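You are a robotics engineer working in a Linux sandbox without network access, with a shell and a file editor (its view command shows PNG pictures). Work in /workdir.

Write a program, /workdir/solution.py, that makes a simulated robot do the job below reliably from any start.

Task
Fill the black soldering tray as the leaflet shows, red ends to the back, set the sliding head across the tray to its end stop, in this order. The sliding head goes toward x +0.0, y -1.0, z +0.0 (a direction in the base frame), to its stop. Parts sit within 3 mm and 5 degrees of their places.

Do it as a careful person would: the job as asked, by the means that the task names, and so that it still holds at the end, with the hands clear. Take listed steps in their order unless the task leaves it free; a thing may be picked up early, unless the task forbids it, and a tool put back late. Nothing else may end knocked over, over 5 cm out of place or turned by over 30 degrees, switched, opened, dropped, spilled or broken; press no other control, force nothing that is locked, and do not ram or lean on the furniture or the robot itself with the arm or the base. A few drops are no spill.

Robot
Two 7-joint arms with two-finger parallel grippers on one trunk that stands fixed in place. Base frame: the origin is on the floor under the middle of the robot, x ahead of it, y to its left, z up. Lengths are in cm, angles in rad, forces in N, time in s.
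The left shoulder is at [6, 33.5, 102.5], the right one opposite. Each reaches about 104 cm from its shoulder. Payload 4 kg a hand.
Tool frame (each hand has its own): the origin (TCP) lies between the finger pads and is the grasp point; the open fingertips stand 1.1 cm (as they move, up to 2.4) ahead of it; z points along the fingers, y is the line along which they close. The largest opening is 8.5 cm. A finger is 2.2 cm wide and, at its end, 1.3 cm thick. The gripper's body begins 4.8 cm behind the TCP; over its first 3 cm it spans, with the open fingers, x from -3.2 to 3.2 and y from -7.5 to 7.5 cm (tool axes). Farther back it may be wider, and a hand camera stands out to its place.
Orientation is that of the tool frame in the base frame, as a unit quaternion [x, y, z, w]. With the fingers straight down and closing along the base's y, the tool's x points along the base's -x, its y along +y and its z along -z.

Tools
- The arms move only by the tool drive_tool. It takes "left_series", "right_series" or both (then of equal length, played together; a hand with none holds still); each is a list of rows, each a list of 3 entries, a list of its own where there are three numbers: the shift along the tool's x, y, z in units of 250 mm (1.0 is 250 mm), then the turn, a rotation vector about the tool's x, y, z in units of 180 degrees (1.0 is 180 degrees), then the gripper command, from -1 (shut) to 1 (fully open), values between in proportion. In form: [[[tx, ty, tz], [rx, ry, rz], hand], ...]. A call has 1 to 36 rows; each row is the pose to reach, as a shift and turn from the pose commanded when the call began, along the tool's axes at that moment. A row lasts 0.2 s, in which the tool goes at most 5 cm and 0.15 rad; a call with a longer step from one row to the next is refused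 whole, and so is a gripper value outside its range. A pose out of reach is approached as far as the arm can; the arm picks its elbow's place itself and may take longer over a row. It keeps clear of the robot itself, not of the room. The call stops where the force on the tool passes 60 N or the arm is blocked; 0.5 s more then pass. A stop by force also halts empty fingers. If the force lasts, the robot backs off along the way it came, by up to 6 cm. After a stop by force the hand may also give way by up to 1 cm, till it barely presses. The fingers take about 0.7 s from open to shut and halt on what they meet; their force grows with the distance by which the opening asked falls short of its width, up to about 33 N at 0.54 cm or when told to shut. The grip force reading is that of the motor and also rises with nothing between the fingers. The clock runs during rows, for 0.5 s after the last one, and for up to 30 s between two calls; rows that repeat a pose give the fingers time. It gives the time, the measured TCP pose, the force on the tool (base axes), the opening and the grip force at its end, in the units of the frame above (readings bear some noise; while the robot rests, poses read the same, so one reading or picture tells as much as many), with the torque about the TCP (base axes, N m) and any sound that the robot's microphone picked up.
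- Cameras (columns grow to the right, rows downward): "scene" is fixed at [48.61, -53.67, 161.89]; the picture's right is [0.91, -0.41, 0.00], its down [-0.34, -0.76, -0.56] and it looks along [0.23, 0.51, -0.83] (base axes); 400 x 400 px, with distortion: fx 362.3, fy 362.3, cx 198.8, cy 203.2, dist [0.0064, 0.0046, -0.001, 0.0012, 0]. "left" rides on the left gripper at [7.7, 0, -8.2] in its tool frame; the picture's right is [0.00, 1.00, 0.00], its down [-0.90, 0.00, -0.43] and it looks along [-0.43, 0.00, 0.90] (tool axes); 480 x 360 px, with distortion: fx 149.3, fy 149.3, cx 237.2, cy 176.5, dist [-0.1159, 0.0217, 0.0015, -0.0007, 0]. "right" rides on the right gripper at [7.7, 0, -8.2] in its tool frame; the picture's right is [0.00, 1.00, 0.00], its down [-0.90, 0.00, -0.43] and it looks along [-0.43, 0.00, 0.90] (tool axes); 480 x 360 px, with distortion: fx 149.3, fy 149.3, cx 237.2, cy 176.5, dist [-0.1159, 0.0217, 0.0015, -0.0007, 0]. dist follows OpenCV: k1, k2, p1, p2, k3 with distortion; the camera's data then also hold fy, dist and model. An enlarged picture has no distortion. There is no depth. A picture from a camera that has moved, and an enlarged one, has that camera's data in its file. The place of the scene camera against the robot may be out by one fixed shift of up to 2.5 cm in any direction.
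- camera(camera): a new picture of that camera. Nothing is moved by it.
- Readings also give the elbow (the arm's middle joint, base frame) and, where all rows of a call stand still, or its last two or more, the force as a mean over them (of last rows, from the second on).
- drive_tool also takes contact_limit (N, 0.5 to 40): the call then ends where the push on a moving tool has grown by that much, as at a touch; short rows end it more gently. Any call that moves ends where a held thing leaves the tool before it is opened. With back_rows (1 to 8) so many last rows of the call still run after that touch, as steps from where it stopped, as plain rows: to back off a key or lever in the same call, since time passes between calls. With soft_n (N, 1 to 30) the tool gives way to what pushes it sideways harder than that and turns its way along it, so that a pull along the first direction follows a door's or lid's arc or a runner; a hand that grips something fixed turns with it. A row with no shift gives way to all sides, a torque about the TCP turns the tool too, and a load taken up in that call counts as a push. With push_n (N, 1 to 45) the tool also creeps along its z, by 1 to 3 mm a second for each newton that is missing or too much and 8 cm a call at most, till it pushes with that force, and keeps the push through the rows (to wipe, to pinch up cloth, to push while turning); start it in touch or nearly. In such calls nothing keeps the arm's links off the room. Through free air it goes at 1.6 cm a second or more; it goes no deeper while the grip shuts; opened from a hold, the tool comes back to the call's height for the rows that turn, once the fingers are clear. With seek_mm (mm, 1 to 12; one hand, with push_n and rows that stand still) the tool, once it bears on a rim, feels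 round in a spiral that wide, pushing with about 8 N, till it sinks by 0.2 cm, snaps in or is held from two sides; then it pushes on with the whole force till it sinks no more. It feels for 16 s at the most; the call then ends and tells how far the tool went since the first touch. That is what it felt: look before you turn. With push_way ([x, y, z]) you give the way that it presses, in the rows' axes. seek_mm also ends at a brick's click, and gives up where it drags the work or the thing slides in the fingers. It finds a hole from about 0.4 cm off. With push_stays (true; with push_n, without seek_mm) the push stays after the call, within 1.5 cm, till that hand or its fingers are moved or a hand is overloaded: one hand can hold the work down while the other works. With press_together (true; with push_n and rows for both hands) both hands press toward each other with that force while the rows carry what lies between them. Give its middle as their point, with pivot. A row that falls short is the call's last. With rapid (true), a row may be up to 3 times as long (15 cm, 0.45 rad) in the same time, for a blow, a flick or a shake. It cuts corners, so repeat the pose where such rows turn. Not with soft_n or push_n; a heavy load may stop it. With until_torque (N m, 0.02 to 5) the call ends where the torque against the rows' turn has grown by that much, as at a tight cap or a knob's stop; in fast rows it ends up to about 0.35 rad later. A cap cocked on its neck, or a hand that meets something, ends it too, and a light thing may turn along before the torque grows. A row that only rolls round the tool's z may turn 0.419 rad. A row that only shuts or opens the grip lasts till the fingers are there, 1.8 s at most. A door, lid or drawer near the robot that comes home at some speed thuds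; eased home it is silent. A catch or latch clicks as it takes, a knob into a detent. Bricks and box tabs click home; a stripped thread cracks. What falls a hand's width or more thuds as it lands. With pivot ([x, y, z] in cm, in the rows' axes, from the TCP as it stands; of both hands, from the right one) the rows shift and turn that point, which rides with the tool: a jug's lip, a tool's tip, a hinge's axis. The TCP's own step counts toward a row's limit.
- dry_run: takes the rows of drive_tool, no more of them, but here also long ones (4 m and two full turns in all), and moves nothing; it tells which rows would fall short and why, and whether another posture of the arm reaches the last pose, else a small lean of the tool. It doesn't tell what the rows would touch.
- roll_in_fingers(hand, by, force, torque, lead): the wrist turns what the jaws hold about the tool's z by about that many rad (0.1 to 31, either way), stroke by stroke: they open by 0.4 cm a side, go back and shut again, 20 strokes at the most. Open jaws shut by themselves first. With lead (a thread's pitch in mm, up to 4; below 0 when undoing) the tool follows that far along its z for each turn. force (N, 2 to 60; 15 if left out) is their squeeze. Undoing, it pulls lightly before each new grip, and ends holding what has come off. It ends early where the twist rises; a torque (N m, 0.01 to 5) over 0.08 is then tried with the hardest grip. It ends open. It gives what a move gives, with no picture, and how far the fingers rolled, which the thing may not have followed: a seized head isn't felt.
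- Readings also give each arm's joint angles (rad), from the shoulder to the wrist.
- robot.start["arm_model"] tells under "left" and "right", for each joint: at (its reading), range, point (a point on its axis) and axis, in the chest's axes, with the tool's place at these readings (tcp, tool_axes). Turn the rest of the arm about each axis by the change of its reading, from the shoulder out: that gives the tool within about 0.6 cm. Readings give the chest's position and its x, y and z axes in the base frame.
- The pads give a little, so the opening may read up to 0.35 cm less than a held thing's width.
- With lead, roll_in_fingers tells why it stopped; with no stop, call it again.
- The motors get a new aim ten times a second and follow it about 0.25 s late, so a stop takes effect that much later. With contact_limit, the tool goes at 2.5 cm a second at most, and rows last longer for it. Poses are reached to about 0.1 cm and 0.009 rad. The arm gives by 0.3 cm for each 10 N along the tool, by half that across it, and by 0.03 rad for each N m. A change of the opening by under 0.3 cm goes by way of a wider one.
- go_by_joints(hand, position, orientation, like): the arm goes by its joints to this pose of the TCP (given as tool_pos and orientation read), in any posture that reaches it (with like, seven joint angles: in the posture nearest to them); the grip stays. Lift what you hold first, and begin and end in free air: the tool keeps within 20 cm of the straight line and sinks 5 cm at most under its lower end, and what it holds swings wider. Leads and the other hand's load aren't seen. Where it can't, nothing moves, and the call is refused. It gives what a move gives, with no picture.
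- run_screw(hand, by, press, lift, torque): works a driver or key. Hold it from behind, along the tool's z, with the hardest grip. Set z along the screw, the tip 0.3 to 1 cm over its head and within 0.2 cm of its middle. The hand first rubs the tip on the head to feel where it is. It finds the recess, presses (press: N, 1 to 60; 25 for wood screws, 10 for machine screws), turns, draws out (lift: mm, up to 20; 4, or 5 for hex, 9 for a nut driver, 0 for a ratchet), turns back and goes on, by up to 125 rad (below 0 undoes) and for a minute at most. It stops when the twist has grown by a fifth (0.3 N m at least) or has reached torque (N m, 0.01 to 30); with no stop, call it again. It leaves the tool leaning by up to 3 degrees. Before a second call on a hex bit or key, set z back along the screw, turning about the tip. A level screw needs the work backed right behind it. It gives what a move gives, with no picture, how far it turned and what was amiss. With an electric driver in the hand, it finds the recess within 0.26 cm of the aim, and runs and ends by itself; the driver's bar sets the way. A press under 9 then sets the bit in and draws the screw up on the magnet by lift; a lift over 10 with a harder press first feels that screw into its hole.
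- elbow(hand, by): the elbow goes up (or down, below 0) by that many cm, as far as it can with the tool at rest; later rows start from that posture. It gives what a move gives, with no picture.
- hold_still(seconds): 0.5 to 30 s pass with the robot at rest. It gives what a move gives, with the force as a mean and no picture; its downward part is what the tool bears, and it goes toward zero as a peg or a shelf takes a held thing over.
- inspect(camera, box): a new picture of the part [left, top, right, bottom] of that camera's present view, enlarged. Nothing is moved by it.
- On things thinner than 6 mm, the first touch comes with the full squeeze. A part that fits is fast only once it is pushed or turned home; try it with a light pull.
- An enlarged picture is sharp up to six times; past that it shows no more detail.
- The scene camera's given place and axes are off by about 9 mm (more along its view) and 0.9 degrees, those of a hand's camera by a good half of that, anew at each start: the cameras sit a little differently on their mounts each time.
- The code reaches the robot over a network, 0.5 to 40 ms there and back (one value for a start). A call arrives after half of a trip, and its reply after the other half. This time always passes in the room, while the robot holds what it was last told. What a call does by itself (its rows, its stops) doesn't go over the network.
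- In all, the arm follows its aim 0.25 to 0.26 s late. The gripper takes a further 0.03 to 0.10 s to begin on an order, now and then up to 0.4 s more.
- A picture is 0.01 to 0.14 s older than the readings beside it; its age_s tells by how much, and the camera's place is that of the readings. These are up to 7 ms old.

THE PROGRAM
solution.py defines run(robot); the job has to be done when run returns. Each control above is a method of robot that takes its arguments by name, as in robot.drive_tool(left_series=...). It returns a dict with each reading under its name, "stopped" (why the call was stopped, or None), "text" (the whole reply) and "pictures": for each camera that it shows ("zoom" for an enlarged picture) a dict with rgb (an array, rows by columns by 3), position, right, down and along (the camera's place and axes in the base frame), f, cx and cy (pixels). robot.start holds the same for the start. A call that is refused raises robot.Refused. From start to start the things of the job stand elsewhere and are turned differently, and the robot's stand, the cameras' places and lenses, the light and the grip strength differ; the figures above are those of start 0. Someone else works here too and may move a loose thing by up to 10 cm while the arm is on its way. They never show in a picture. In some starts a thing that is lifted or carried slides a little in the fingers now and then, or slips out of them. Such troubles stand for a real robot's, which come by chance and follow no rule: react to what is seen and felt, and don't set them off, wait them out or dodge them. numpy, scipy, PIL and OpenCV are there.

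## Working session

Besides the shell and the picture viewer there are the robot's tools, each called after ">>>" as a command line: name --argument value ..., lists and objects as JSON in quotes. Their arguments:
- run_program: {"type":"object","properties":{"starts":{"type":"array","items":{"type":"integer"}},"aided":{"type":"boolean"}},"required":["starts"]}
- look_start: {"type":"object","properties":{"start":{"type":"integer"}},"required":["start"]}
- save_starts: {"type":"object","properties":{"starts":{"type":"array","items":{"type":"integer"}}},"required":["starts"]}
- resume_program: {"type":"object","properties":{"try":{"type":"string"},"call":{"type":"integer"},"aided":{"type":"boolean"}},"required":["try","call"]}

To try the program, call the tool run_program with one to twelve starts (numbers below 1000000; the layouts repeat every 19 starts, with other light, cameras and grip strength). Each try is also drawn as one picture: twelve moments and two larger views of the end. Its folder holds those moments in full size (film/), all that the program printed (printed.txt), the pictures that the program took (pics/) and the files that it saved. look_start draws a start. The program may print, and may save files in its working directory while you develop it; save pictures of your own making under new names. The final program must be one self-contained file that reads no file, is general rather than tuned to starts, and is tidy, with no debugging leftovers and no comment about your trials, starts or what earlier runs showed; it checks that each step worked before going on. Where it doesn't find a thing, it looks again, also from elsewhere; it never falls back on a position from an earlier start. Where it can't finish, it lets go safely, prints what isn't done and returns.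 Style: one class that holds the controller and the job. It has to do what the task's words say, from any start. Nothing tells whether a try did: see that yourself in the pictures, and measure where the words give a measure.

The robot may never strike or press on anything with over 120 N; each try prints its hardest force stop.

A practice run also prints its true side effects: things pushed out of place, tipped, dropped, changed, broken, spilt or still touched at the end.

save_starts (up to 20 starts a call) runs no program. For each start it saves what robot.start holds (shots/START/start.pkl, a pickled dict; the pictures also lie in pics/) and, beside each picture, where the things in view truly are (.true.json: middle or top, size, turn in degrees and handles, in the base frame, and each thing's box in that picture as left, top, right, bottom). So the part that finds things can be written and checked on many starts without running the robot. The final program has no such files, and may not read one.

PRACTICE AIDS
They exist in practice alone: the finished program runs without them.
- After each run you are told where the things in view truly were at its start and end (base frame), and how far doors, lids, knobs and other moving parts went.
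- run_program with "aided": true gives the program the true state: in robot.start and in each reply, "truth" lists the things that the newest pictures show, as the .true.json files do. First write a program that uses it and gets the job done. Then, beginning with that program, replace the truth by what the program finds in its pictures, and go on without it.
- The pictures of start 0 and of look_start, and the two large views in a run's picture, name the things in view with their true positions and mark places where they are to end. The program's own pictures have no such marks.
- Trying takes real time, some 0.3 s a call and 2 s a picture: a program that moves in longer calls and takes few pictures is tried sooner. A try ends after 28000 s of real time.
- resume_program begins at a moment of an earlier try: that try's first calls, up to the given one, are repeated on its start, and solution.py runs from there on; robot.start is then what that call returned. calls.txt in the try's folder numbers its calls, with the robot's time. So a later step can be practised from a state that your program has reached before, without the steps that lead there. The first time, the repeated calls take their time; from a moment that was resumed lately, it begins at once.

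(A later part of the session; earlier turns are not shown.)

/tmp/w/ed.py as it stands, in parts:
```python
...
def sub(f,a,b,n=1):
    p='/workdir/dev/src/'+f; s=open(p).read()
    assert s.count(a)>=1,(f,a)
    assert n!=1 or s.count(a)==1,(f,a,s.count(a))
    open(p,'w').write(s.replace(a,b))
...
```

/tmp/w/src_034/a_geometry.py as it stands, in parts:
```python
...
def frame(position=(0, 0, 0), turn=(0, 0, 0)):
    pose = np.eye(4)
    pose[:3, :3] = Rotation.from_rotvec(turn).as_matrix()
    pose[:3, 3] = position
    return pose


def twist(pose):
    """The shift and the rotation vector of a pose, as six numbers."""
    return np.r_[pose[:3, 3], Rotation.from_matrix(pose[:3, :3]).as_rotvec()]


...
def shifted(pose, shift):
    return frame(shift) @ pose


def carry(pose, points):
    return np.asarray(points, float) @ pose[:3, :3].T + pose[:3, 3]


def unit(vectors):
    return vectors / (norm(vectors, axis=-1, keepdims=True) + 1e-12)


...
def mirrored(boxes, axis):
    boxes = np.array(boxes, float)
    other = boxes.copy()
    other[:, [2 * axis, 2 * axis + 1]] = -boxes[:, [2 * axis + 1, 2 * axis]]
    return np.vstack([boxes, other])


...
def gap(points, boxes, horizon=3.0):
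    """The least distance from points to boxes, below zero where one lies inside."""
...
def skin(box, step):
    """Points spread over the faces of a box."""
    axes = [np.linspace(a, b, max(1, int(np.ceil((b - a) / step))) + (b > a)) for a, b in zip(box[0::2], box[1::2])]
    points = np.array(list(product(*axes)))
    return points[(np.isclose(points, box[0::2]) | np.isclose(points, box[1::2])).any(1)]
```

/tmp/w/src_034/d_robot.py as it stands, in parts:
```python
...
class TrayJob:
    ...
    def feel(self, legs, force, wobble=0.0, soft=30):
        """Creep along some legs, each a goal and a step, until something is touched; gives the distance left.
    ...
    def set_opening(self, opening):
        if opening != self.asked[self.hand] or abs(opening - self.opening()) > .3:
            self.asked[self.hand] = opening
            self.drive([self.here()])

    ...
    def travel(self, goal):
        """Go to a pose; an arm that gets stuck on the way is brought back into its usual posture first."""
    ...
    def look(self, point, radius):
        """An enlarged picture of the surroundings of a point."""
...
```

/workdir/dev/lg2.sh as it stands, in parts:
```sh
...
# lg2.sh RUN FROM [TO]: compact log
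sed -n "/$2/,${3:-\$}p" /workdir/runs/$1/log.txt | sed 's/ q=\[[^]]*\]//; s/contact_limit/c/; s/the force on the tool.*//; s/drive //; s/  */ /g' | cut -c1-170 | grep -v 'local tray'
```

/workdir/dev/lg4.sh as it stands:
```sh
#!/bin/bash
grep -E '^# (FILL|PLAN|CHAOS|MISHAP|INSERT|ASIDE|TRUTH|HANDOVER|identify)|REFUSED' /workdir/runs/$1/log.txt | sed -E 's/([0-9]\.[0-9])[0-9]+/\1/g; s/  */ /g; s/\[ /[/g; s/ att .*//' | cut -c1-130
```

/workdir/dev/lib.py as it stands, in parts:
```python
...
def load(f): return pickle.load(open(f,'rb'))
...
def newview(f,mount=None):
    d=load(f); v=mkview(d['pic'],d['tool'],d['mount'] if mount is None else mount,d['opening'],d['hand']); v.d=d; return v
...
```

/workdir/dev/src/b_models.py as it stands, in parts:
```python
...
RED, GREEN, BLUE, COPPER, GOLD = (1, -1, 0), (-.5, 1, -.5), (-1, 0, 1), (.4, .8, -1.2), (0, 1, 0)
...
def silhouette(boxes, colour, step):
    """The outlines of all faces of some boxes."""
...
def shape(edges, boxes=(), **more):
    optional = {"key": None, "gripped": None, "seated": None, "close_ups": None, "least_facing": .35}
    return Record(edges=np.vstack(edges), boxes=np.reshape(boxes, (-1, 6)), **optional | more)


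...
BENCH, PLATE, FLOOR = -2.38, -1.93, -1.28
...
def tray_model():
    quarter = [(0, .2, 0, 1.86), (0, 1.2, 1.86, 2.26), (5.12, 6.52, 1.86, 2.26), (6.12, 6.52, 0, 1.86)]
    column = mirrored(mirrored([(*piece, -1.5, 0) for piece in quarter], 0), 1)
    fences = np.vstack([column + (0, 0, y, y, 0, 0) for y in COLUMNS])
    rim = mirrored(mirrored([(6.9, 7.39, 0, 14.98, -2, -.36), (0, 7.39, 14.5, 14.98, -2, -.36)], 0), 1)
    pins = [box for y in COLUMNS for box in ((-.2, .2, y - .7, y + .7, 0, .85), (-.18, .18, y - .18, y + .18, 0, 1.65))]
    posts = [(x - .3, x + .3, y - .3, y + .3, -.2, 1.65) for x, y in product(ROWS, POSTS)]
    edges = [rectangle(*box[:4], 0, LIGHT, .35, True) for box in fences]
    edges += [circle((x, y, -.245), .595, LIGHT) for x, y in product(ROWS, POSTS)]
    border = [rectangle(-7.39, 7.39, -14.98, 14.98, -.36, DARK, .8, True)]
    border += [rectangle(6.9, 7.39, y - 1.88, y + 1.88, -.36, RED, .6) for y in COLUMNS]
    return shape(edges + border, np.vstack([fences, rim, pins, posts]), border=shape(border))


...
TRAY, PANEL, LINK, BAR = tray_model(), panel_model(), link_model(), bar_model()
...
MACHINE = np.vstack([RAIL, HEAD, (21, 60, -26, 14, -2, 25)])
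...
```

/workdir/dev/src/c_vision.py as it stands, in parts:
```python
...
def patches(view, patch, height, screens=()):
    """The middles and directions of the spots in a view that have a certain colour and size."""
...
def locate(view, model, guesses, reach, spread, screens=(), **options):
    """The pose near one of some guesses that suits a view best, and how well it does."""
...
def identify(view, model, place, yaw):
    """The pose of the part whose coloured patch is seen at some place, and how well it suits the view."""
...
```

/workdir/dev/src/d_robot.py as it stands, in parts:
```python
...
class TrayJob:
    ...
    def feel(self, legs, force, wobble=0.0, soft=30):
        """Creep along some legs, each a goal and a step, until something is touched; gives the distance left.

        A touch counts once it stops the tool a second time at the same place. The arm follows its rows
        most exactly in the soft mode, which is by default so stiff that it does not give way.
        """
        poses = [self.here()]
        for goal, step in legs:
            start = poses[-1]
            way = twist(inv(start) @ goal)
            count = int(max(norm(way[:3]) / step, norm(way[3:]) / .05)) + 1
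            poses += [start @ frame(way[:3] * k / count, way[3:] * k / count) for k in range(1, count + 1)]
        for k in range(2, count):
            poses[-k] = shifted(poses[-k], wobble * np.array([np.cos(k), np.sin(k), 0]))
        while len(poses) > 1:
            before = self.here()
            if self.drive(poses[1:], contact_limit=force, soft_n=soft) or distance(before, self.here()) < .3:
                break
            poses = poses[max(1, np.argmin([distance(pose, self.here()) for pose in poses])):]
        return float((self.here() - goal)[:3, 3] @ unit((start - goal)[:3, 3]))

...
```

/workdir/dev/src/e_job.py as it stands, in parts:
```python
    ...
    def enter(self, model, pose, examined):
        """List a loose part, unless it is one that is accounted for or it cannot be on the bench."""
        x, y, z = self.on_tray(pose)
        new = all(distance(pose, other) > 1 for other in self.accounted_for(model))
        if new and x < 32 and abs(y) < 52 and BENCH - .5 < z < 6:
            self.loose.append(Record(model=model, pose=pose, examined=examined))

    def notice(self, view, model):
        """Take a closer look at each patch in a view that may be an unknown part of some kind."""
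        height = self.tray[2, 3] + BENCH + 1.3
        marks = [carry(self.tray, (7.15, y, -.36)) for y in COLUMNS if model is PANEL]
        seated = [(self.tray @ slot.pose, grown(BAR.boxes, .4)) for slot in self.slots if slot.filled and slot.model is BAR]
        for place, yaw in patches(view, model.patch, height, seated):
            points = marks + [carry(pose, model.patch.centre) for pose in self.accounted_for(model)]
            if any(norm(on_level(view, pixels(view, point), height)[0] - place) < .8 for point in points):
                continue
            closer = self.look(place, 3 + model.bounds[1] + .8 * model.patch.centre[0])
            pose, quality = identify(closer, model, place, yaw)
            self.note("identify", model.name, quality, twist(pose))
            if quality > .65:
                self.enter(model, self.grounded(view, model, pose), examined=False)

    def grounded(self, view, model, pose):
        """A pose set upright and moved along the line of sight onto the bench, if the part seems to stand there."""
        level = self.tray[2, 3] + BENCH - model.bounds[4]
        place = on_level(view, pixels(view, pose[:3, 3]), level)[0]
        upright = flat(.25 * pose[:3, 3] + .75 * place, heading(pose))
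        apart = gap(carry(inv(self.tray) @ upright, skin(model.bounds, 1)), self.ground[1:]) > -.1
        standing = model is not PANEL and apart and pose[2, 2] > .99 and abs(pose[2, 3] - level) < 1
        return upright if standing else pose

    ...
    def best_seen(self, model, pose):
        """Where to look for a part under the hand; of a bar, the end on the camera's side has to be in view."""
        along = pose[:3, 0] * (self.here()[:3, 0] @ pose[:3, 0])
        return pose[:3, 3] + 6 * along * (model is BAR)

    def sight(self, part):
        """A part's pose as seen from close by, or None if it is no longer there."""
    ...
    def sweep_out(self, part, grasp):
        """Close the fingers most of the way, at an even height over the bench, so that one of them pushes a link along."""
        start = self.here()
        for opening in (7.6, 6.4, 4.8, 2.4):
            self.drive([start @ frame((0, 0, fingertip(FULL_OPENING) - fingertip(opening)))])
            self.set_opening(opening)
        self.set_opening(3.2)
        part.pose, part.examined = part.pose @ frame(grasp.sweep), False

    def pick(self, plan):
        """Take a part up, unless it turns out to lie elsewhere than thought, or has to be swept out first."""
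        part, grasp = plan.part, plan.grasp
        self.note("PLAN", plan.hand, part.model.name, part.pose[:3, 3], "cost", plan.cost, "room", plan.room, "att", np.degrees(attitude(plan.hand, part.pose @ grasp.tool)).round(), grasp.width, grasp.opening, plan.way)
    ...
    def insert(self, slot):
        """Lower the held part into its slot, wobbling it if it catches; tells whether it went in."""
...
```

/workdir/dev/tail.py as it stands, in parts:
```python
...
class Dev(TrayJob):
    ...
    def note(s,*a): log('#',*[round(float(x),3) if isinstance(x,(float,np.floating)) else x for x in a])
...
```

View /tmp/w/a.png

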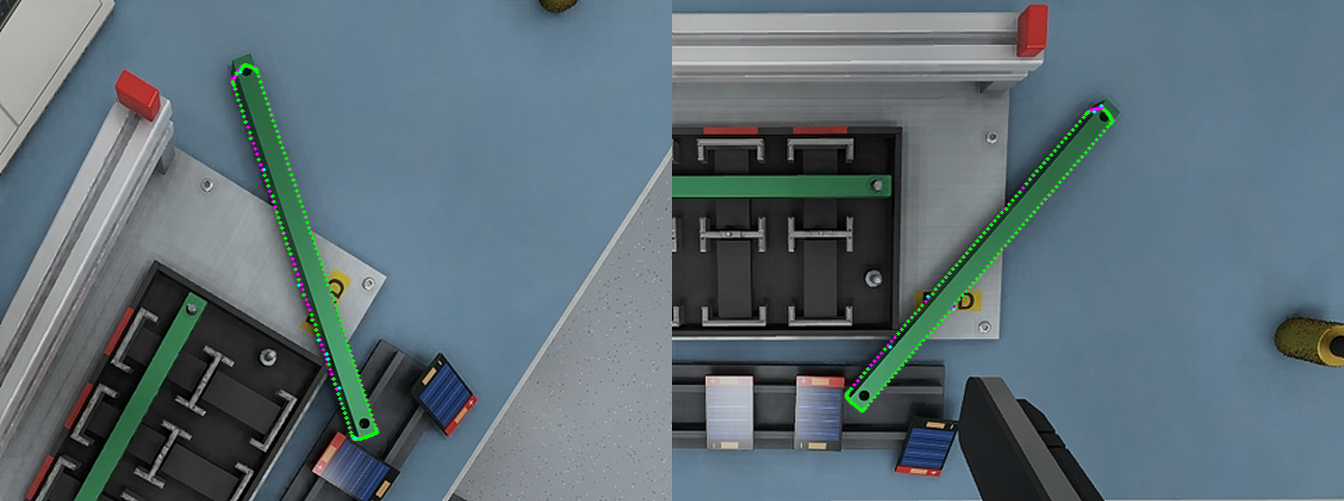

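```bash
cd /workdir; cat > /tmp/w/b4.py <<'EOF'
exec(open('/workdir/dev/lib.py').read())
def rests(ps,rs=(0,30,-30)): return [[frame(turn=np.radians((roll, pitch, 0))) for pitch in ps] for roll in rs]
def variant(k):
    M=Record(**vars(BAR))
    if k>=1: M.rests=rests((0,4,-4,8,-8,15,-15))
    if k>=2:
        E=BAR.edges; end=abs(E[:,0])>14.09
        # only the corners of the end faces
        mid=end&((abs(E[:,1])<.3)|(abs(E[:,2])<.3))
        rod=BAR.boxes[0]
        if k==2: M.edges=np.vstack([E[~mid],E[end&~mid]])
        if k==3: M.edges=np.vstack([E,E[abs(E[:,0])>13.7]])
        if k==4:
            r=np.array([-14.1,14.1,-.68,.68,-.62,.62]); e=np.vstack([silhouette([r],GREEN,.7),silhouette(mirrored([(13.4,*r[1:])],0),GREEN,.1)])
            M.edges=e; M.boxes=r[None]; M.key=shape([e[abs(e[:,0])>14.09]],r)
    return M
MS=[variant(k) for k in range(5)]
def one(f):
    d=load(f)
    if d['who']!='notice' or d['pic']['f']>700 or not d['truth']: return []
    v=newview(f); v.screens.append((d['tray'],MACHINE)); H=d['tray'][2,3]+BENCH+1.3
    T=[t for t in d['truth'] if 'bar' in t['name']]; out=[]
    for place,yw in patches(v,BAR.patch,H):
        if norm(place-d['point'])>3 or not T: continue
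        t=min(T,key=lambda t:norm(np.array(t['centre'])-place))
        if norm(np.array(t['centre'])-place)>6: continue
        row=[]
        for M in MS:
            t0=time.process_time(); P,q=identify(v,M,place,yw); e=P[:3,3]-t['centre']; row.append((q,e[2],norm(e[:2]),np.degrees(np.arcsin(P[2,1])),time.process_time()-t0))
        out.append((f[14:],t['tilt'],np.array(row)))
    return out
from multiprocessing import Pool
fs=[f for r in('034_start0','034_start3','035*','040*') for f in sorted(glob.glob(f'/workdir/runs/{r}/v*.pkl'))]
R=sum(Pool(2).map(one,fs,4),[]); A=np.array([r[2] for r in R]); print(len(R))
for k in range(len(MS)):
    a=A[:,k]; print(k,'q<.65',(a[:,0]<.65).sum(),'|dz|>.7',(abs(a[:,1])>.7).sum(),'>1.5',(abs(a[:,1])>1.5).sum(),'median dz',np.median(a[:,1]).round(2),'xy>.7',(a[:,2]>.7).sum(),'roll>15',(abs(a[:,3])>15).sum(),'t',a[:,4].mean().round(1))
pickle.dump(R,open('/tmp/w/b4.pkl','wb'))
EOF
time python3 /tmp/w/b4.py
```

```text
Still running in the background as job /tmp/bash_jobs.1000/fb2519d231d0 (pid 10280).
```

```bash
cat /tmp/bash_jobs.1000/fb2519d231d0/stdout /tmp/bash_jobs.1000/fb2519d231d0/stderr; cat > /tmp/w/b5.py <<'EOF'
import pickle,numpy as np
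R=pickle.load(open('/tmp/w/b4.pkl','rb'))
for f,t,a in R:
    if (abs(a[[0,3,4],1])>.7).any() or (a[:,0]<.65).any(): print(f[:-4],t,' | '.join(f'{x[0]:.2f} {x[1]:.1f} r{x[3]:.0f}' for x in a[[0,1,3,4]]))
EOF
python3 /tmp/w/b5.py | head -50
```

```text
204
0 q<.65 0 |dz|>.7 63 >1.5 33 median dz -0.24 xy>.7 30 roll>15 22 t 1.5
1 q<.65 0 |dz|>.7 61 >1.5 34 median dz -0.23 xy>.7 32 roll>15 23 t 2.1
2 q<.65 1 |dz|>.7 59 >1.5 32 median dz -0.21 xy>.7 27 roll>15 28 t 2.2
3 q<.65 0 |dz|>.7 64 >1.5 33 median dz -0.23 xy>.7 33 roll>15 26 t 2.7
4 q<.65 1 |dz|>.7 62 >1.5 35 median dz -0.23 xy>.7 38 roll>15 19 t 2.0

real	18m54.612s
user	36m58.956s
sys	0m4.016s
034_start0/v020 18 0.99 -3.7 r-8 | 0.99 -3.7 r-8 | 0.99 -3.5 r-8 | 0.99 -3.9 r-9
034_start0/v023 172 0.94 -0.8 r-2 | 0.95 -0.9 r-2 | 0.88 -0.6 r-3 | 0.99 -0.0 r-10
034_start0/v039 0 0.97 -0.5 r-7 | 0.97 -0.5 r-7 | 0.96 -0.6 r-7 | 0.95 -1.4 r-2
034_start0/v082 117 0.98 0.9 r16 | 0.99 1.0 r16 | 0.99 0.9 r16 | 0.96 0.6 r14
034_start0/v122 4 1.00 0.7 r-5 | 0.99 1.0 r-5 | 0.99 0.9 r-5 | 1.00 -0.3 r-5
034_start0/v133 4 1.00 0.8 r-5 | 1.00 0.8 r-5 | 1.00 -0.0 r-3 | 1.00 -0.1 r-4
034_start0/v142 0 0.92 -1.2 r-2 | 0.93 -1.9 r-4 | 0.89 -2.0 r-4 | 0.93 -2.1 r-3
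034_start0/v145 0 0.93 -0.9 r-4 | 0.93 -0.9 r-4 | 0.91 -1.0 r-4 | 0.88 -0.8 r-2
034_start0/v147 0 0.90 -1.1 r-2 | 0.91 -1.8 r-4 | 0.88 -1.8 r-4 | 0.91 -2.0 r-3
034_start0/v149 0 0.87 -3.3 r-32 | 0.87 -3.3 r-32 | 0.84 -2.9 r-31 | 0.72 -1.3 r4
034_start0/v149 0 0.76 -1.4 r9 | 0.76 -1.4 r9 | 0.72 -1.5 r8 | 0.72 -2.2 r9
034_start0/v151 0 0.86 -2.0 r25 | 0.86 -2.0 r25 | 0.80 -2.1 r24 | 0.82 -1.9 r9
034_start0/v163 0 0.90 -1.6 r-6 | 0.90 -1.6 r-6 | 0.88 -1.4 r-5 | 0.92 -1.4 r-3
034_start0/v163 0 0.92 -1.5 r-5 | 0.92 -1.5 r-5 | 0.88 -1.4 r-5 | 0.91 -1.4 r-3
034_start3/v019 0 0.99 -0.2 r-3 | 0.99 -0.2 r-3 | 0.90 -1.0 r-2 | 0.90 -1.0 r-4
034_start3/v022 90 0.90 -3.2 r9 | 0.90 -3.2 r9 | 0.86 -3.2 r9 | 0.28 -0.5 r5
034_start3/v042 90 0.83 0.1 r3 | 0.83 0.1 r3 | 0.85 -3.2 r9 | 0.89 -4.2 r4
034_start3/v047 90 0.97 -2.5 r2 | 0.97 -2.5 r2 | 0.98 -2.5 r2 | 0.99 -2.7 r0
034_start3/v055 0 0.99 1.7 r1 | 0.99 1.7 r1 | 1.00 1.7 r1 | 1.00 2.3 r-0
034_start3/v071 90 0.89 -3.3 r9 | 0.89 -3.3 r9 | 0.84 -3.2 r9 | 0.74 0.2 r3
034_start3/v075 90 0.84 -0.6 r2 | 0.84 -0.6 r2 | 0.89 -1.5 r-1 | 0.86 -0.7 r1
034_start3/v090 90 0.90 -3.4 r9 | 0.90 -3.4 r9 | 0.85 -3.4 r9 | 0.89 -4.2 r4
034_start3/v092 90 0.99 -3.6 r40 | 0.99 -3.6 r40 | 0.99 -3.7 r40 | 0.98 -2.7 r-0
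034_start3/v108 90 0.79 -0.5 r5 | 0.79 -0.5 r5 | 0.84 -3.3 r9 | 0.88 -4.3 r3
034_start3/v127 90 0.91 -3.1 r9 | 0.91 -3.1 r9 | 0.86 -3.1 r8 | 0.77 -0.0 r3
034_start3/v131 90 0.89 -0.5 r2 | 0.89 -0.5 r2 | 0.91 -1.4 r-2 | 0.88 -0.5 r1
034_start3/v146 90 0.85 -0.0 r4 | 0.85 -0.0 r4 | 0.87 -3.8 r2 | 0.89 -4.1 r3
034_start3/v164 90 0.89 -3.1 r9 | 0.89 -3.1 r9 | 0.85 -3.1 r8 | 0.83 -4.1 r4
034_start3/v168 90 0.84 -0.5 r2 | 0.84 -0.5 r2 | 0.81 -3.2 r1 | 0.85 -0.6 r1
034_start3/v182 90 0.91 -3.4 r9 | 0.91 -3.4 r9 | 0.84 -0.1 r4 | 0.80 0.4 r2
034_start3/v188 90 0.97 -1.5 r-2 | 0.97 -1.5 r-2 | 0.98 -1.6 r-2 | 0.95 -2.7 r-0
034_start3/v216 90 0.92 -3.2 r9 | 0.92 -3.2 r9 | 0.86 -3.2 r8 | 0.81 -3.3 r8
034_start3/v220 90 0.85 -1.5 r-2 | 0.85 -1.5 r-2 | 0.87 -1.5 r-1 | 0.87 -0.6 r1
034_start3/v234 90 0.88 -0.0 r3 | 0.88 -0.0 r3 | 0.88 -0.0 r3 | 0.89 -4.3 r4
034_start3/v241 90 0.98 -2.6 r1 | 0.98 -2.6 r1 | 0.97 -2.6 r1 | 0.99 -1.6 r-3
034_start3/v252 90 0.75 -0.1 r3 | 0.75 -0.1 r3 | 0.85 -3.8 r3 | 0.85 -4.3 r3
034_start3/v269 90 0.90 -3.2 r9 | 0.90 -3.2 r9 | 0.85 0.0 r4 | 0.82 -3.9 r4
034_start3/v273 90 0.86 -0.5 r2 | 0.86 -0.5 r2 | 0.91 -1.5 r-1 | 0.85 -0.6 r2
034_start3/v275 90 0.85 -2.3 r-0 | 0.85 -2.3 r-0 | 0.86 0.5 r-30 | 0.84 -2.4 r-2
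034_start3/v287 90 0.88 -3.3 r9 | 0.88 -3.3 r9 | 0.85 -3.3 r9 | 0.88 -4.3 r4
034_start3/v293 90 0.98 -1.6 r-2 | 0.98 -1.6 r-2 | 0.99 -1.6 r-2 | 0.99 -1.6 r-3
034_start3/v304 90 0.80 0.3 r3 | 0.80 0.3 r3 | 0.83 0.3 r3 | 0.89 -4.2 r4
034_start3/v321 90 0.85 -3.8 r3 | 0.85 -3.8 r3 | 0.82 0.2 r3 | 0.79 0.3 r2
034_start3/v325 90 0.85 -0.6 r2 | 0.85 -0.6 r2 | 0.90 -1.5 r-0 | 0.82 -0.7 r1
034_start3/v339 90 0.89 -3.4 r10 | 0.89 -3.4 r10 | 0.85 -3.2 r9 | 0.88 -4.3 r4
034_start3/v345 90 0.96 -2.6 r1 | 0.96 -2.6 r1 | 0.98 -1.6 r-2 | 0.95 -2.7 r-1
035_start1/v021 72 0.91 -0.7 r13 | 0.91 -0.7 r13 | 0.87 -0.7 r13 | 0.87 -1.2 r12
035_start1/v048 0 1.00 -0.6 r-1 | 1.00 -0.6 r-1 | 1.00 -0.6 r-2 | 1.00 -0.8 r-1
035_start1/v048 0 1.00 0.1 r5 | 1.00 0.1 r5 | 0.99 1.2 r13 | 0.99 1.1 r11
035_start3/v033 90 0.92 -1.2 r-1 | 0.92 -1.2 r-1 | 0.87 -1.4 r-1 | 0.97 -0.2 r2
```

```bash
cd /workdir/dev/src; cat > /tmp/w/e52.py <<'EOF'
import sys; sys.path.insert(0,'/tmp/w')
from ed import *
sub('e_job.py', '''            if quality > .65:
                self.enter(model, self.grounded(view, model, pose), examined=False)
''', '''            if quality > .65:
                pose = self.surfaced(view, pose) if model is BAR else pose
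                self.enter(model, self.grounded(view, model, pose), examined=False)

    def surfaced(self, view, bar):
        """A bar's pose, moved toward the camera until it is not sunk into what lies under it."""
        supports, nearer = np.vstack([self.ground, TRAY.slab]), unit(view.eye - bar[:3, 3])
        poses = [shifted(bar, step * nearer) for step in np.arange(0, 7, .2)]
        points = skin(BAR.bounds, 1)
        return next((pose for pose in poses if gap(carry(inv(self.tray) @ pose, points), supports) > -.3), bar)
''')
sub('b_models.py', 'border=shape(border))', 'border=shape(border),\n                 slab=(-7.39, 7.39, -14.98, 14.98, -2, -.36))')
sub('e_job.py', '''        self.set_opening(3.2)
        self.travel(bar @ frame((0, 0, 4.2)) @ grasp)
        bar = self.sight(Record(model=BAR, pose=bar, examined=True))
        if bar is None or self.feel(''', '''        self.set_opening(3.2)
        self.travel(bar @ frame((0, 0, 4.2)) @ grasp)
        view = self.look(self.best_seen(BAR, bar), 15)
        bar, quality = locate(view, BAR.seated, [bar], 1.0, (.5, .5, .03, .01, .003, .05))
        self.note("held out", quality, twist(inv(view.tool) @ bar))
        if quality < .5 or self.feel(''')
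EOF
python3 /tmp/w/e52.py; cd /workdir; dev/build.sh t_bars.py
```

```text
1568 solution.py
```

>>> run_program --starts '[1,6,3,8]' --aided true

```text
start 1: the program ran to its end; ended at 342 s after 130 calls; force stops 0; side effects: none; picture: runs/041_start1/film.png
truly, at the start (base frame, cm): red-ended solar panel middle [57.5, 29.0, 75.5], turned 179.0 degrees; red-ended solar panel middle [57.5, 22.3, 75.5], turned -179.0 degrees; red-ended solar panel middle [57.4, 15.6, 75.5], turned 0.0 degrees; red-ended solar panel middle [57.3, 8.9, 75.5], turned 178.0 degrees; red-ended solar panel middle [57.3, 2.2, 75.5], turned -2.0 degrees; red-ended solar panel middle [57.2, -4.5, 75.5], turned 179.0 degrees; red-ended solar panel middle [57.1, -11.2, 75.5], turned 177.0 degrees; red-ended solar panel middle [57.0, -17.9, 75.5], turned -1.0 degrees; copper link middle [64.9, 31.8, 74.7], turned -13.0 degrees; copper link middle [68.4, 31.8, 74.7], turned -23.0 degrees; copper link middle [72.9, 33.5, 74.7], turned -14.0 degrees; copper link middle [88.3, 27.8, 74.7], turned -17.0 degrees; hold-down bar middle [72.2, -31.2, 74.6], turned -2.0 degrees; hold-down bar middle [70.7, -37.6, 74.6], turned -11.0 degrees; sliding head middle [76.1, 21.0, 85.6], slid to 0.0 (shut 0.0, open 41.0); long panel board middle [57.3, 5.6, 74.7], turned -91.0 degrees
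truly, at the end (base frame, cm): red-ended solar panel middle [57.5, 29.0, 75.5], turned 179.0 degrees; red-ended solar panel middle [57.5, 22.3, 75.5], turned -179.0 degrees; red-ended solar panel middle [57.4, 15.6, 75.5], turned 0.0 degrees; red-ended solar panel middle [57.3, 8.9, 75.5], turned 178.0 degrees; red-ended solar panel middle [57.3, 2.2, 75.5], turned -2.0 degrees; red-ended solar panel middle [57.2, -4.5, 75.5], turned 179.0 degrees; red-ended solar panel middle [57.1, -11.2, 75.5], turned 177.0 degrees; red-ended solar panel middle [57.0, -17.9, 75.5], turned -1.0 degrees; copper link middle [64.9, 31.8, 74.7], turned -13.0 degrees; copper link middle [68.4, 31.8, 74.7], turned -23.0 degrees; copper link middle [72.9, 33.5, 74.7], turned -14.0 degrees; copper link middle [88.3, 27.8, 74.7], turned -17.0 degrees; hold-down bar middle [73.6, -1.9, 76.8], turned -90.0 degrees; hold-down bar middle [67.4, -2.0, 76.8], turned 90.0 degrees; sliding head middle [76.1, 21.0, 85.6], slid to 0.0 (shut 0.0, open 41.0); long panel board middle [57.3, 5.6, 74.7], turned -91.0 degrees
truly, parts that move: sliding head slides from 0 (shut) to 410 (open) mm: 0 at the start, 0 to 0 on the way, 0 at the end
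Done: the tray is filled and the head stands at its stop.

start 6: the program ran to its end; ended at 215 s after 89 calls; force stops 0; side effects: none; picture: runs/041_start6/film.png
truly, at the start (base frame, cm): red-ended solar panel middle [55.1, 23.9, 75.5], turned 179.0 degrees; red-ended solar panel middle [55.0, 17.2, 75.5], turned -179.0 degrees; red-ended solar panel middle [54.9, 10.5, 75.5], turned 0.0 degrees; red-ended solar panel middle [54.8, 3.8, 75.5], turned 178.0 degrees; red-ended solar panel middle [54.7, -2.9, 75.5], turned -2.0 degrees; red-ended solar panel middle [54.6, -9.6, 75.5], turned 179.0 degrees; red-ended solar panel middle [54.5, -16.3, 75.5], turned 177.0 degrees; red-ended solar panel middle [54.5, -23.0, 75.5], turned -1.0 degrees; copper link middle [61.0, 28.5, 74.7], turned 9.0 degrees; copper link middle [67.6, 34.0, 74.7], turned 6.0 degrees; copper link middle [71.9, 36.0, 74.7], turned 1.0 degrees; hold-down bar middle [73.8, -29.8, 74.6], turned 1.0 degrees; hold-down bar middle [67.7, -39.2, 74.6], turned -3.0 degrees; sliding head middle [76.1, 21.0, 85.6], slid to 0.0 (shut 0.0, open 41.0); long panel board middle [54.8, 0.4, 74.7], turned -91.0 degrees; red test lead middle [59.5, 47.8, 74.3]
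truly, at the end (base frame, cm): red-ended solar panel middle [55.1, 23.9, 75.5], turned 179.0 degrees; red-ended solar panel middle [55.0, 17.2, 75.5], turned -179.0 degrees; red-ended solar panel middle [54.9, 10.5, 75.5], turned 0.0 degrees; red-ended solar panel middle [54.8, 3.8, 75.5], turned 178.0 degrees; red-ended solar panel middle [54.7, -2.9, 75.5], turned -2.0 degrees; red-ended solar panel middle [54.6, -9.6, 75.5], turned 179.0 degrees; red-ended solar panel middle [54.5, -16.3, 75.5], turned 177.0 degrees; red-ended solar panel middle [54.5, -23.0, 75.5], turned -1.0 degrees; copper link middle [61.0, 28.5, 74.7], turned 9.0 degrees; copper link middle [67.6, 34.0, 74.7], turned 6.0 degrees; copper link middle [71.9, 36.0, 74.7], turned 1.0 degrees; hold-down bar middle [73.6, -2.1, 76.8], turned 90.0 degrees; hold-down bar middle [67.3, -1.9, 76.8], turned -90.0 degrees; sliding head middle [76.1, 21.0, 85.6], slid to 0.0 (shut 0.0, open 41.0); long panel board middle [54.8, 0.4, 74.7], turned -91.0 degrees; new brush middle [62.5, -48.0, 76.3], turned -90.0 degrees
truly, parts that move: sliding head slides from 0 (shut) to 410 (open) mm: 0 at the start, 0 to 0 on the way, 0 at the end
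Done: the tray is filled and the head stands at its stop.

start 3: the program ran to its end; ended at 288 s after 119 calls; force stops 0; side effects: none; picture: runs/041_start3/film.png
truly, at the start (base frame, cm): red-ended solar panel middle [54.2, 28.4, 75.5], turned -178.0 degrees; red-ended solar panel middle [54.4, 21.7, 75.5], turned -176.0 degrees; red-ended solar panel middle [54.7, 15.0, 75.5], turned 3.0 degrees; red-ended solar panel middle [54.9, 8.3, 75.5], turned -179.0 degrees; red-ended solar panel middle [55.2, 1.6, 75.5], turned 1.0 degrees; red-ended solar panel middle [55.4, -5.1, 75.5], turned -178.0 degrees; red-ended solar panel middle [55.6, -11.8, 75.5], turned -180.0 degrees; red-ended solar panel middle [55.9, -18.5, 75.5], turned 2.0 degrees; copper link middle [72.2, 36.9, 74.7], turned -15.0 degrees; copper link middle [63.2, 32.2, 74.7], turned -3.0 degrees; copper link middle [76.0, 31.1, 74.7], turned -32.0 degrees; copper link middle [81.2, 34.5, 74.7], turned -29.0 degrees; hold-down bar middle [74.5, -31.5, 74.6], turned -1.0 degrees; hold-down bar middle [70.3, -38.1, 74.6], turned -13.0 degrees; sliding head middle [76.1, 21.0, 85.6], slid to 0.0 (shut 0.0, open 41.0); long panel board middle [55.0, 5.0, 74.7], turned -88.0 degrees
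truly, at the end (base frame, cm): red-ended solar panel middle [54.2, 28.4, 75.5], turned -178.0 degrees; red-ended solar panel middle [54.4, 21.7, 75.5], turned -176.0 degrees; red-ended solar panel middle [54.7, 15.0, 75.5], turned 3.0 degrees; red-ended solar panel middle [54.9, 8.3, 75.5], turned -179.0 degrees; red-ended solar panel middle [55.2, 1.6, 75.5], turned 1.0 degrees; red-ended solar panel middle [55.3, -5.1, 75.5], turned -177.0 degrees; red-ended solar panel middle [55.6, -11.8, 75.5], turned -180.0 degrees; red-ended solar panel middle [55.9, -18.5, 75.5], turned 2.0 degrees; copper link middle [72.2, 36.9, 74.7], turned -15.0 degrees; copper link middle [63.2, 32.2, 74.7], turned -3.0 degrees; copper link middle [76.0, 31.1, 74.7], turned -32.0 degrees; copper link middle [81.2, 34.5, 74.7], turned -29.0 degrees; hold-down bar middle [73.7, -1.9, 76.8], turned 90.0 degrees; hold-down bar middle [67.3, -1.9, 76.8], turned -90.0 degrees; sliding head middle [76.1, 21.0, 85.6], slid to 0.0 (shut 0.0, open 41.0); long panel board middle [55.0, 5.0, 74.7], turned -88.0 degrees
truly, parts that move: sliding head slides from 0 (shut) to 410 (open) mm: 0 at the start, 0 to 0 on the way, 0 at the end
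Done: the tray is filled and the head stands at its stop.

start 8: the program ran to its end; ended at 222 s after 77 calls; force stops 0; side effects: none; picture: runs/041_start8/film.png
truly, at the start (base frame, cm): red-ended solar panel middle [57.6, 26.8, 75.5], turned 177.0 degrees; red-ended solar panel middle [57.3, 20.1, 75.5], turned 179.0 degrees; red-ended solar panel middle [57.0, 13.4, 75.5], turned -2.0 degrees; red-ended solar panel middle [56.7, 6.7, 75.5], turned 176.0 degrees; red-ended solar panel middle [56.4, 0.0, 75.5], turned -4.0 degrees; red-ended solar panel middle [56.1, -6.6, 75.5], turned 177.0 degrees; red-ended solar panel middle [55.7, -13.3, 75.5], turned 175.0 degrees; red-ended solar panel middle [55.4, -20.0, 75.5], turned -3.0 degrees; copper link middle [63.8, 31.8, 74.7], turned 25.0 degrees; copper link middle [77.1, 35.8, 74.7], turned 5.0 degrees; copper link middle [72.2, 33.6, 74.7], turned -2.0 degrees; copper link middle [73.9, 29.5, 74.7], turned -1.0 degrees; hold-down bar middle [65.2, -29.1, 74.6], turned 7.0 degrees; hold-down bar middle [74.2, -39.7, 74.6], turned 3.0 degrees; sliding head middle [76.1, 21.0, 85.6], slid to 0.0 (shut 0.0, open 41.0); long panel board middle [56.5, 3.4, 74.7], turned -93.0 degrees
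truly, at the end (base frame, cm): red-ended solar panel middle [57.6, 26.8, 75.5], turned 177.0 degrees; red-ended solar panel middle [57.3, 20.1, 75.5], turned 179.0 degrees; red-ended solar panel middle [57.0, 13.4, 75.5], turned -2.0 degrees; red-ended solar panel middle [56.7, 6.7, 75.5], turned 176.0 degrees; red-ended solar panel middle [56.4, 0.0, 75.5], turned -4.0 degrees; red-ended solar panel middle [56.1, -6.6, 75.5], turned 177.0 degrees; red-ended solar panel middle [55.7, -13.3, 75.5], turned 175.0 degrees; red-ended solar panel middle [55.4, -20.0, 75.5], turned -3.0 degrees; copper link middle [63.8, 31.8, 74.7], turned 25.0 degrees; copper link middle [77.1, 35.8, 74.7], turned 5.0 degrees; copper link middle [72.2, 33.6, 74.7], turned -2.0 degrees; copper link middle [73.9, 29.5, 74.7], turned -1.0 degrees; hold-down bar middle [64.8, 32.0, 76.0], turned -1.0 degrees; hold-down bar middle [74.2, -39.7, 74.6], turned 3.0 degrees; sliding head middle [76.1, 21.0, 85.6], slid to 0.0 (shut 0.0, open 41.0); red test lead middle [59.5, 47.8, 74.3]
truly, parts that move: sliding head slides from 0 (shut) to 410 (open) mm: 0 at the start, 0 to 0 on the way, 0 at the end
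Not done: a bar would not go into its place. Parts not in place: panel, panel, panel, panel, panel, panel, panel, panel, link, link, link, link, bar, bar. The head is not at its stop.
```

```bash
cd /workdir; for s in 1 6 3 8; do echo == $s; dev/lg4.sh 041_start$s | grep -v identify | uniq -c | cut -c5-; grep -E "held out" runs/041_start$s/log.txt; done; n=$(grep -n HANDOVER runs/041_start8/log.txt | head -1 | cut -d: -f1); sed -n "$((n)),$((n+36))p" runs/041_start8/log.txt | sed 's/ q=\[[^]]*\]//; s/contact_limit/c/; s/the force on the tool.*//; s/drive //; s/  */ /g' | cut -c1-190
```

```text
== 1
  1 # FILL 12 bar call 25 t 72.7
  1 # TRUTH [([72.2, -31.2, 74.6], -2.0, 0), ([70.7, -37.6, 74.6], -11.0, 0)]
  1 # PLAN right bar [72.0 -31.0 74.6] cost 3.7 room 0.9
  1 # CHAOS drop bar 27 31
  1 # MISHAP a part slipped out of the fingers
  1 # TRUTH [([73.9, -9.1, 77.1], 74.0, 91), ([70.7, -37.6, 74.6], -11.0, 0)]
  1 # PLAN right bar [74.5 -7.8 77.0] cost 3.4 room 0.8
  1 # PLAN right bar [74.1 -8.9 76.9] cost 5.3 room 0.7
  1 # HANDOVER right
  1 # ASIDE [64.4 31.9 74.5] tilt 0.0
  1 # TRUTH [([64.5, 32.0, 76.0], 0.0, 180), ([70.7, -37.6, 74.6], -11.0, 0)]
  1 # PLAN left bar [64.1 31.9 76.0] cost 4.2 room 0.9
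  1 # INSERT bar wobble 0.1 left 0.0
  1 # FILL 13 bar call 82 t 219.3
  1 # PLAN right bar [70.9 -37.4 74.5] cost 4.0 room 0.9
  1 # MISHAP a bar is not where it was
  1 # TRUTH [([73.6, -1.9, 76.8], -90.0, 180), ([75.0, -45.7, 74.6], -5.0, 0)]
  1 # PLAN right bar [74.9 -45.3 74.6] cost 3.9 room 0.9
  1 # CHAOS drop bar 18 21
  1 # MISHAP a part slipped out of the fingers
  1 # TRUTH [([73.6, -1.9, 76.8], -90.0, 180), ([68.6, -2.7, 76.7], -90.0, 90)]
  1 # PLAN left bar [68.5 -2.7 76.8] cost 5.8 room 0.4
  1 # HANDOVER left
  1 # INSERT bar wobble 0.1 left 0.0
# held out 0.96 [-6.767  0.252  6.443  3.141 -0.012 -0.   ]
# held out 0.91 [-6.112 -0.109  6.411 -3.141  0.022 -0.005]
== 6
  1 # FILL 12 bar call 25 t 74.5
  1 # TRUTH [([73.8, -29.8, 74.6], 1.0, 0), ([67.7, -39.2, 74.6], -3.0, 0)]
  1 # PLAN right bar [73.7 -29.6 74.5] cost 3.6 room 0.9
  1 # CHAOS drop bar 21 32
  1 # MISHAP a part slipped out of the fingers
  1 # TRUTH [([60.5, -5.5, 74.6], 87.0, 0), ([67.7, -39.2, 74.6], -3.0, 0)]
  1 # PLAN right bar [60.5 -5.2 74.6] cost 15.9 room -0.0
  1 # INSERT bar wobble 0.1 left 0.0
  1 # FILL 13 bar call 57 t 145.6
  1 # PLAN right bar [67.8 -39.1 74.4] cost 3.6 room 0.9
  1 # CHAOS drop bar 20 21
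  1 # MISHAP a part slipped out of the fingers
  1 # TRUTH [([73.6, -2.1, 76.8], 90.0, 0), ([67.3, -1.6, 78.7], -90.0, 0)]
  1 # PLAN left bar [67.1 -2.5 77.1] cost 2.5 room 0.8
  1 # PLAN left bar [67.4 -1.5 78.3] cost 1.6 room 0.9
  1 # INSERT bar wobble 0.1 left 0.0
== 3
  1 # FILL 12 bar call 29 t 78.6
  1 # TRUTH [([74.5, -31.5, 74.6], -1.0, 0), ([70.3, -38.1, 74.6], -13.0, 0)]
  1 # PLAN right bar [74.2 -31.4 74.7] cost 3.7 room 0.9
  1 # CHAOS drop bar 23 32
  1 # MISHAP a part slipped out of the fingers
  1 # TRUTH [([60.9, -3.0, 74.6], 87.0, 0), ([70.3, -38.1, 74.6], -13.0, 0)]
  1 # PLAN right bar [60.9 -3.1 74.6] cost 17.6 room -0.0
  1 # PLAN right bar [60.7 -2.9 74.6] cost 22.4 room -0.2
  1 # MISHAP a bar could not be gripped
  1 # PLAN right bar [60.8 -2.9 74.6] cost 20.4 room -0.1
  1 # MISHAP a bar could not be gripped
  1 # PLAN left bar [60.8 -3.1 74.6] cost 21.2 room -0.1
  1 # MISHAP a bar could not be gripped
  1 # PLAN left bar [60.9 -3.3 74.6] cost 19.6 room -0.1
  1 # INSERT bar wobble 0.1 left 0.0
  1 # FILL 13 bar call 90 t 216.6
  1 # PLAN right bar [70.1 -38.0 74.6] cost 4.0 room 0.9
  1 # CHAOS drop bar 11 19
  1 # MISHAP a part slipped out of the fingers
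  1 # TRUTH [([73.7, -1.9, 76.8], 90.0, 0), ([68.5, -14.0, 76.8], -73.0, 2)]
  1 # PLAN right bar [68.2 -13.7 76.7] cost 17.8 room 0.0
  1 # INSERT bar wobble 0.1 left 0.0
== 8
  1 # FILL 12 bar call 25 t 74.2
  1 # TRUTH [([65.2, -29.1, 74.6], 7.0, 0), ([74.2, -39.7, 74.6], 3.0, 0)]
  1 # PLAN right bar [65.4 -29.0 74.6] cost 3.6 room 0.9
  1 # CHAOS drop bar 11 23
  1 # MISHAP a part slipped out of the fingers
  1 # TRUTH [([67.7, -18.9, 76.5], 42.0, 98), ([74.2, -39.7, 74.6], 3.0, 0)]
  1 # PLAN right bar [67.6 -18.8 76.4] cost 5.3 room 0.7
  1 # HANDOVER right
  1 # ASIDE [64.6 31.9 74.6] tilt 0.0
  1 # TRUTH [([64.8, 32.0, 76.0], -1.0, 174), ([74.2, -39.7, 74.6], 3.0, 0)]
  1 # PLAN left bar [64.9 32.1 75.8] cost 4.2 room 0.9
 18 # MISHAP there is no clear way for the hand
  1 # ASIDE [64.6 31.9 74.6] tilt 0.0
# held out 0.85 [-6.547 -0.149  6.852 -3.135 -0.099 -0.   ]
# HANDOVER right
 [49] t=122.0 r n=17 p=[66.07, -9.82, 82.99] F=[-0.5, -1.1, -1.1] w=1.24 g=40.1 
 [50] t=123.3 l n=1 p=[46.04, 34.91, 105.01] F=[0.1, 0.4, 0.1] w=3.21 g=0.1 
 [51] t=127.7 l n=18 p=[72.81, -3.63, 85.57] F=[1.0, 0.4, -0.6] w=3.21 g=0.0 
 [52] look 19 take_over left [72.4 -8. 81.2] r=15.0
# held out 0.85 [-6.547 -0.149 6.852 -3.135 -0.099 -0. ]
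 [53] t=131.9 l n=18 p=[72.44, -7.11, 82.35] F=[-1.2, 0.6, -0.2] w=3.21 g=0.1 {'c': 4, 'soft_n': 30} 
 [54] t=133.0 l n=1 p=[72.43, -7.24, 82.43] F=[0.7, -0.8, 0.3] w=1.38 g=39.5 
 [55] t=134.0 r n=1 p=[66.03, -9.85, 83.17] F=[-0.3, -0.3, -0.3] w=3.2 g=0.1 
 [56] t=135.3 r n=4 p=[64.58, -14.04, 87.02] F=[0.6, 1.0, 0.7] w=3.24 g=0.1 
 [57] t=138.5 r n=13 p=[46.03, -35.2, 105.03] F=[0.5, -0.1, 0.3] w=3.24 g=0.0 
# ASIDE [64.625 31.988 74.605] tilt 0.0 att [-0. -0. -0.]
 [58] t=159.3 l n=26 p=[70.87, 31.94, 80.81] F=[-1.1, 0.3, -1.3] w=1.38 g=39.8 
 [59] t=162.4 l n=27 p=[70.99, 32.18, 77.82] F=[-1.5, -0.7, 0.0] w=1.38 g=39.5 {'c': 3, 'soft_n': 30} stopped in row 13 (left hand): 
 [60] t=163.6 l n=17 p=[71.02, 31.94, 77.69] F=[-0.6, 0.3, 0.6] w=1.38 g=39.6 {'c': 3, 'soft_n': 30} stopped in row 4 (left hand): 
 [61] t=164.5 l n=1 p=[71.01, 31.93, 77.69] F=[-0.1, -0.6, -0.2] w=1.77 g=0.0 
 [62] t=166.6 l n=8 p=[70.99, 31.88, 81.66] F=[0.8, 0.0, 0.3] w=1.77 g=0.0 {'c': 12, 'soft_n': 30} 
 [63] t=168.7 l n=7 p=[65.35, 33.11, 97.73] F=[-0.1, 0.2, 0.3] w=8.52 g=0.1 
 [64] look 20 survey left [70.6 33. 74. ] r=21.4
 [65] look 21 notice left [64.6 32.1 75.3] r=17.1
# identify bar 1.0 [64.909 32.127 75.68 0.16 -0.049 3.118]
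# TRUTH [([64.8, 32.0, 76.0], -1.0, 174), ([74.2, -39.7, 74.6], 3.0, 0)]
# PLAN left bar [64.936 32.133 75.878] cost 4.287 room 0.9 att [ 1. -14. -1.] 1.39 2.6 [ 0.427 -0.135 4.176]
 [66] t=171.5 l n=1 p=[65.29, 32.98, 97.6] F=[0.0, 0.3, 0.1] w=2.6 g=0.1 
 [67] t=173.4 l n=7 p=[65.06, 32.02, 82.35] F=[-0.4, 0.5, 0.1] w=2.6 g=0.2 
 [68] look 22 sight left [70.5 32. 75.3] r=14.8
 truth link [72.2, 33.6, 74.7] -2.0 0
# sight 0.939 [ 0.325 0.076 -0.131 0.024 0.027 0.001]
# room now 3.0 stretch 50.206
 [69] t=177.9 l n=19 p=[64.25, 31.95, 77.95] F=[0.6, 0.5, 0.2] w=2.6 g=0.0 {'c': 4, 'soft_n': 30} 
# approach left -0.019
 [70] t=179.0 l n=1 p=[64.26, 31.94, 77.99] F=[-0.7, 0.1, 0.4] w=1.39 g=39.9 
 [71] t=181.4 l n=9 p=[64.58, 31.82, 82.34] F=[-0.4, -0.5, -0.5] w=1.39 g=39.9 {'c': 12, 'soft_n': 30} 
# MISHAP there is no clear way for the hand
# MISHAP there is no clear way for the hand
# MISHAP there is no clear way for the hand
# MISHAP there is no clear way for the hand
```

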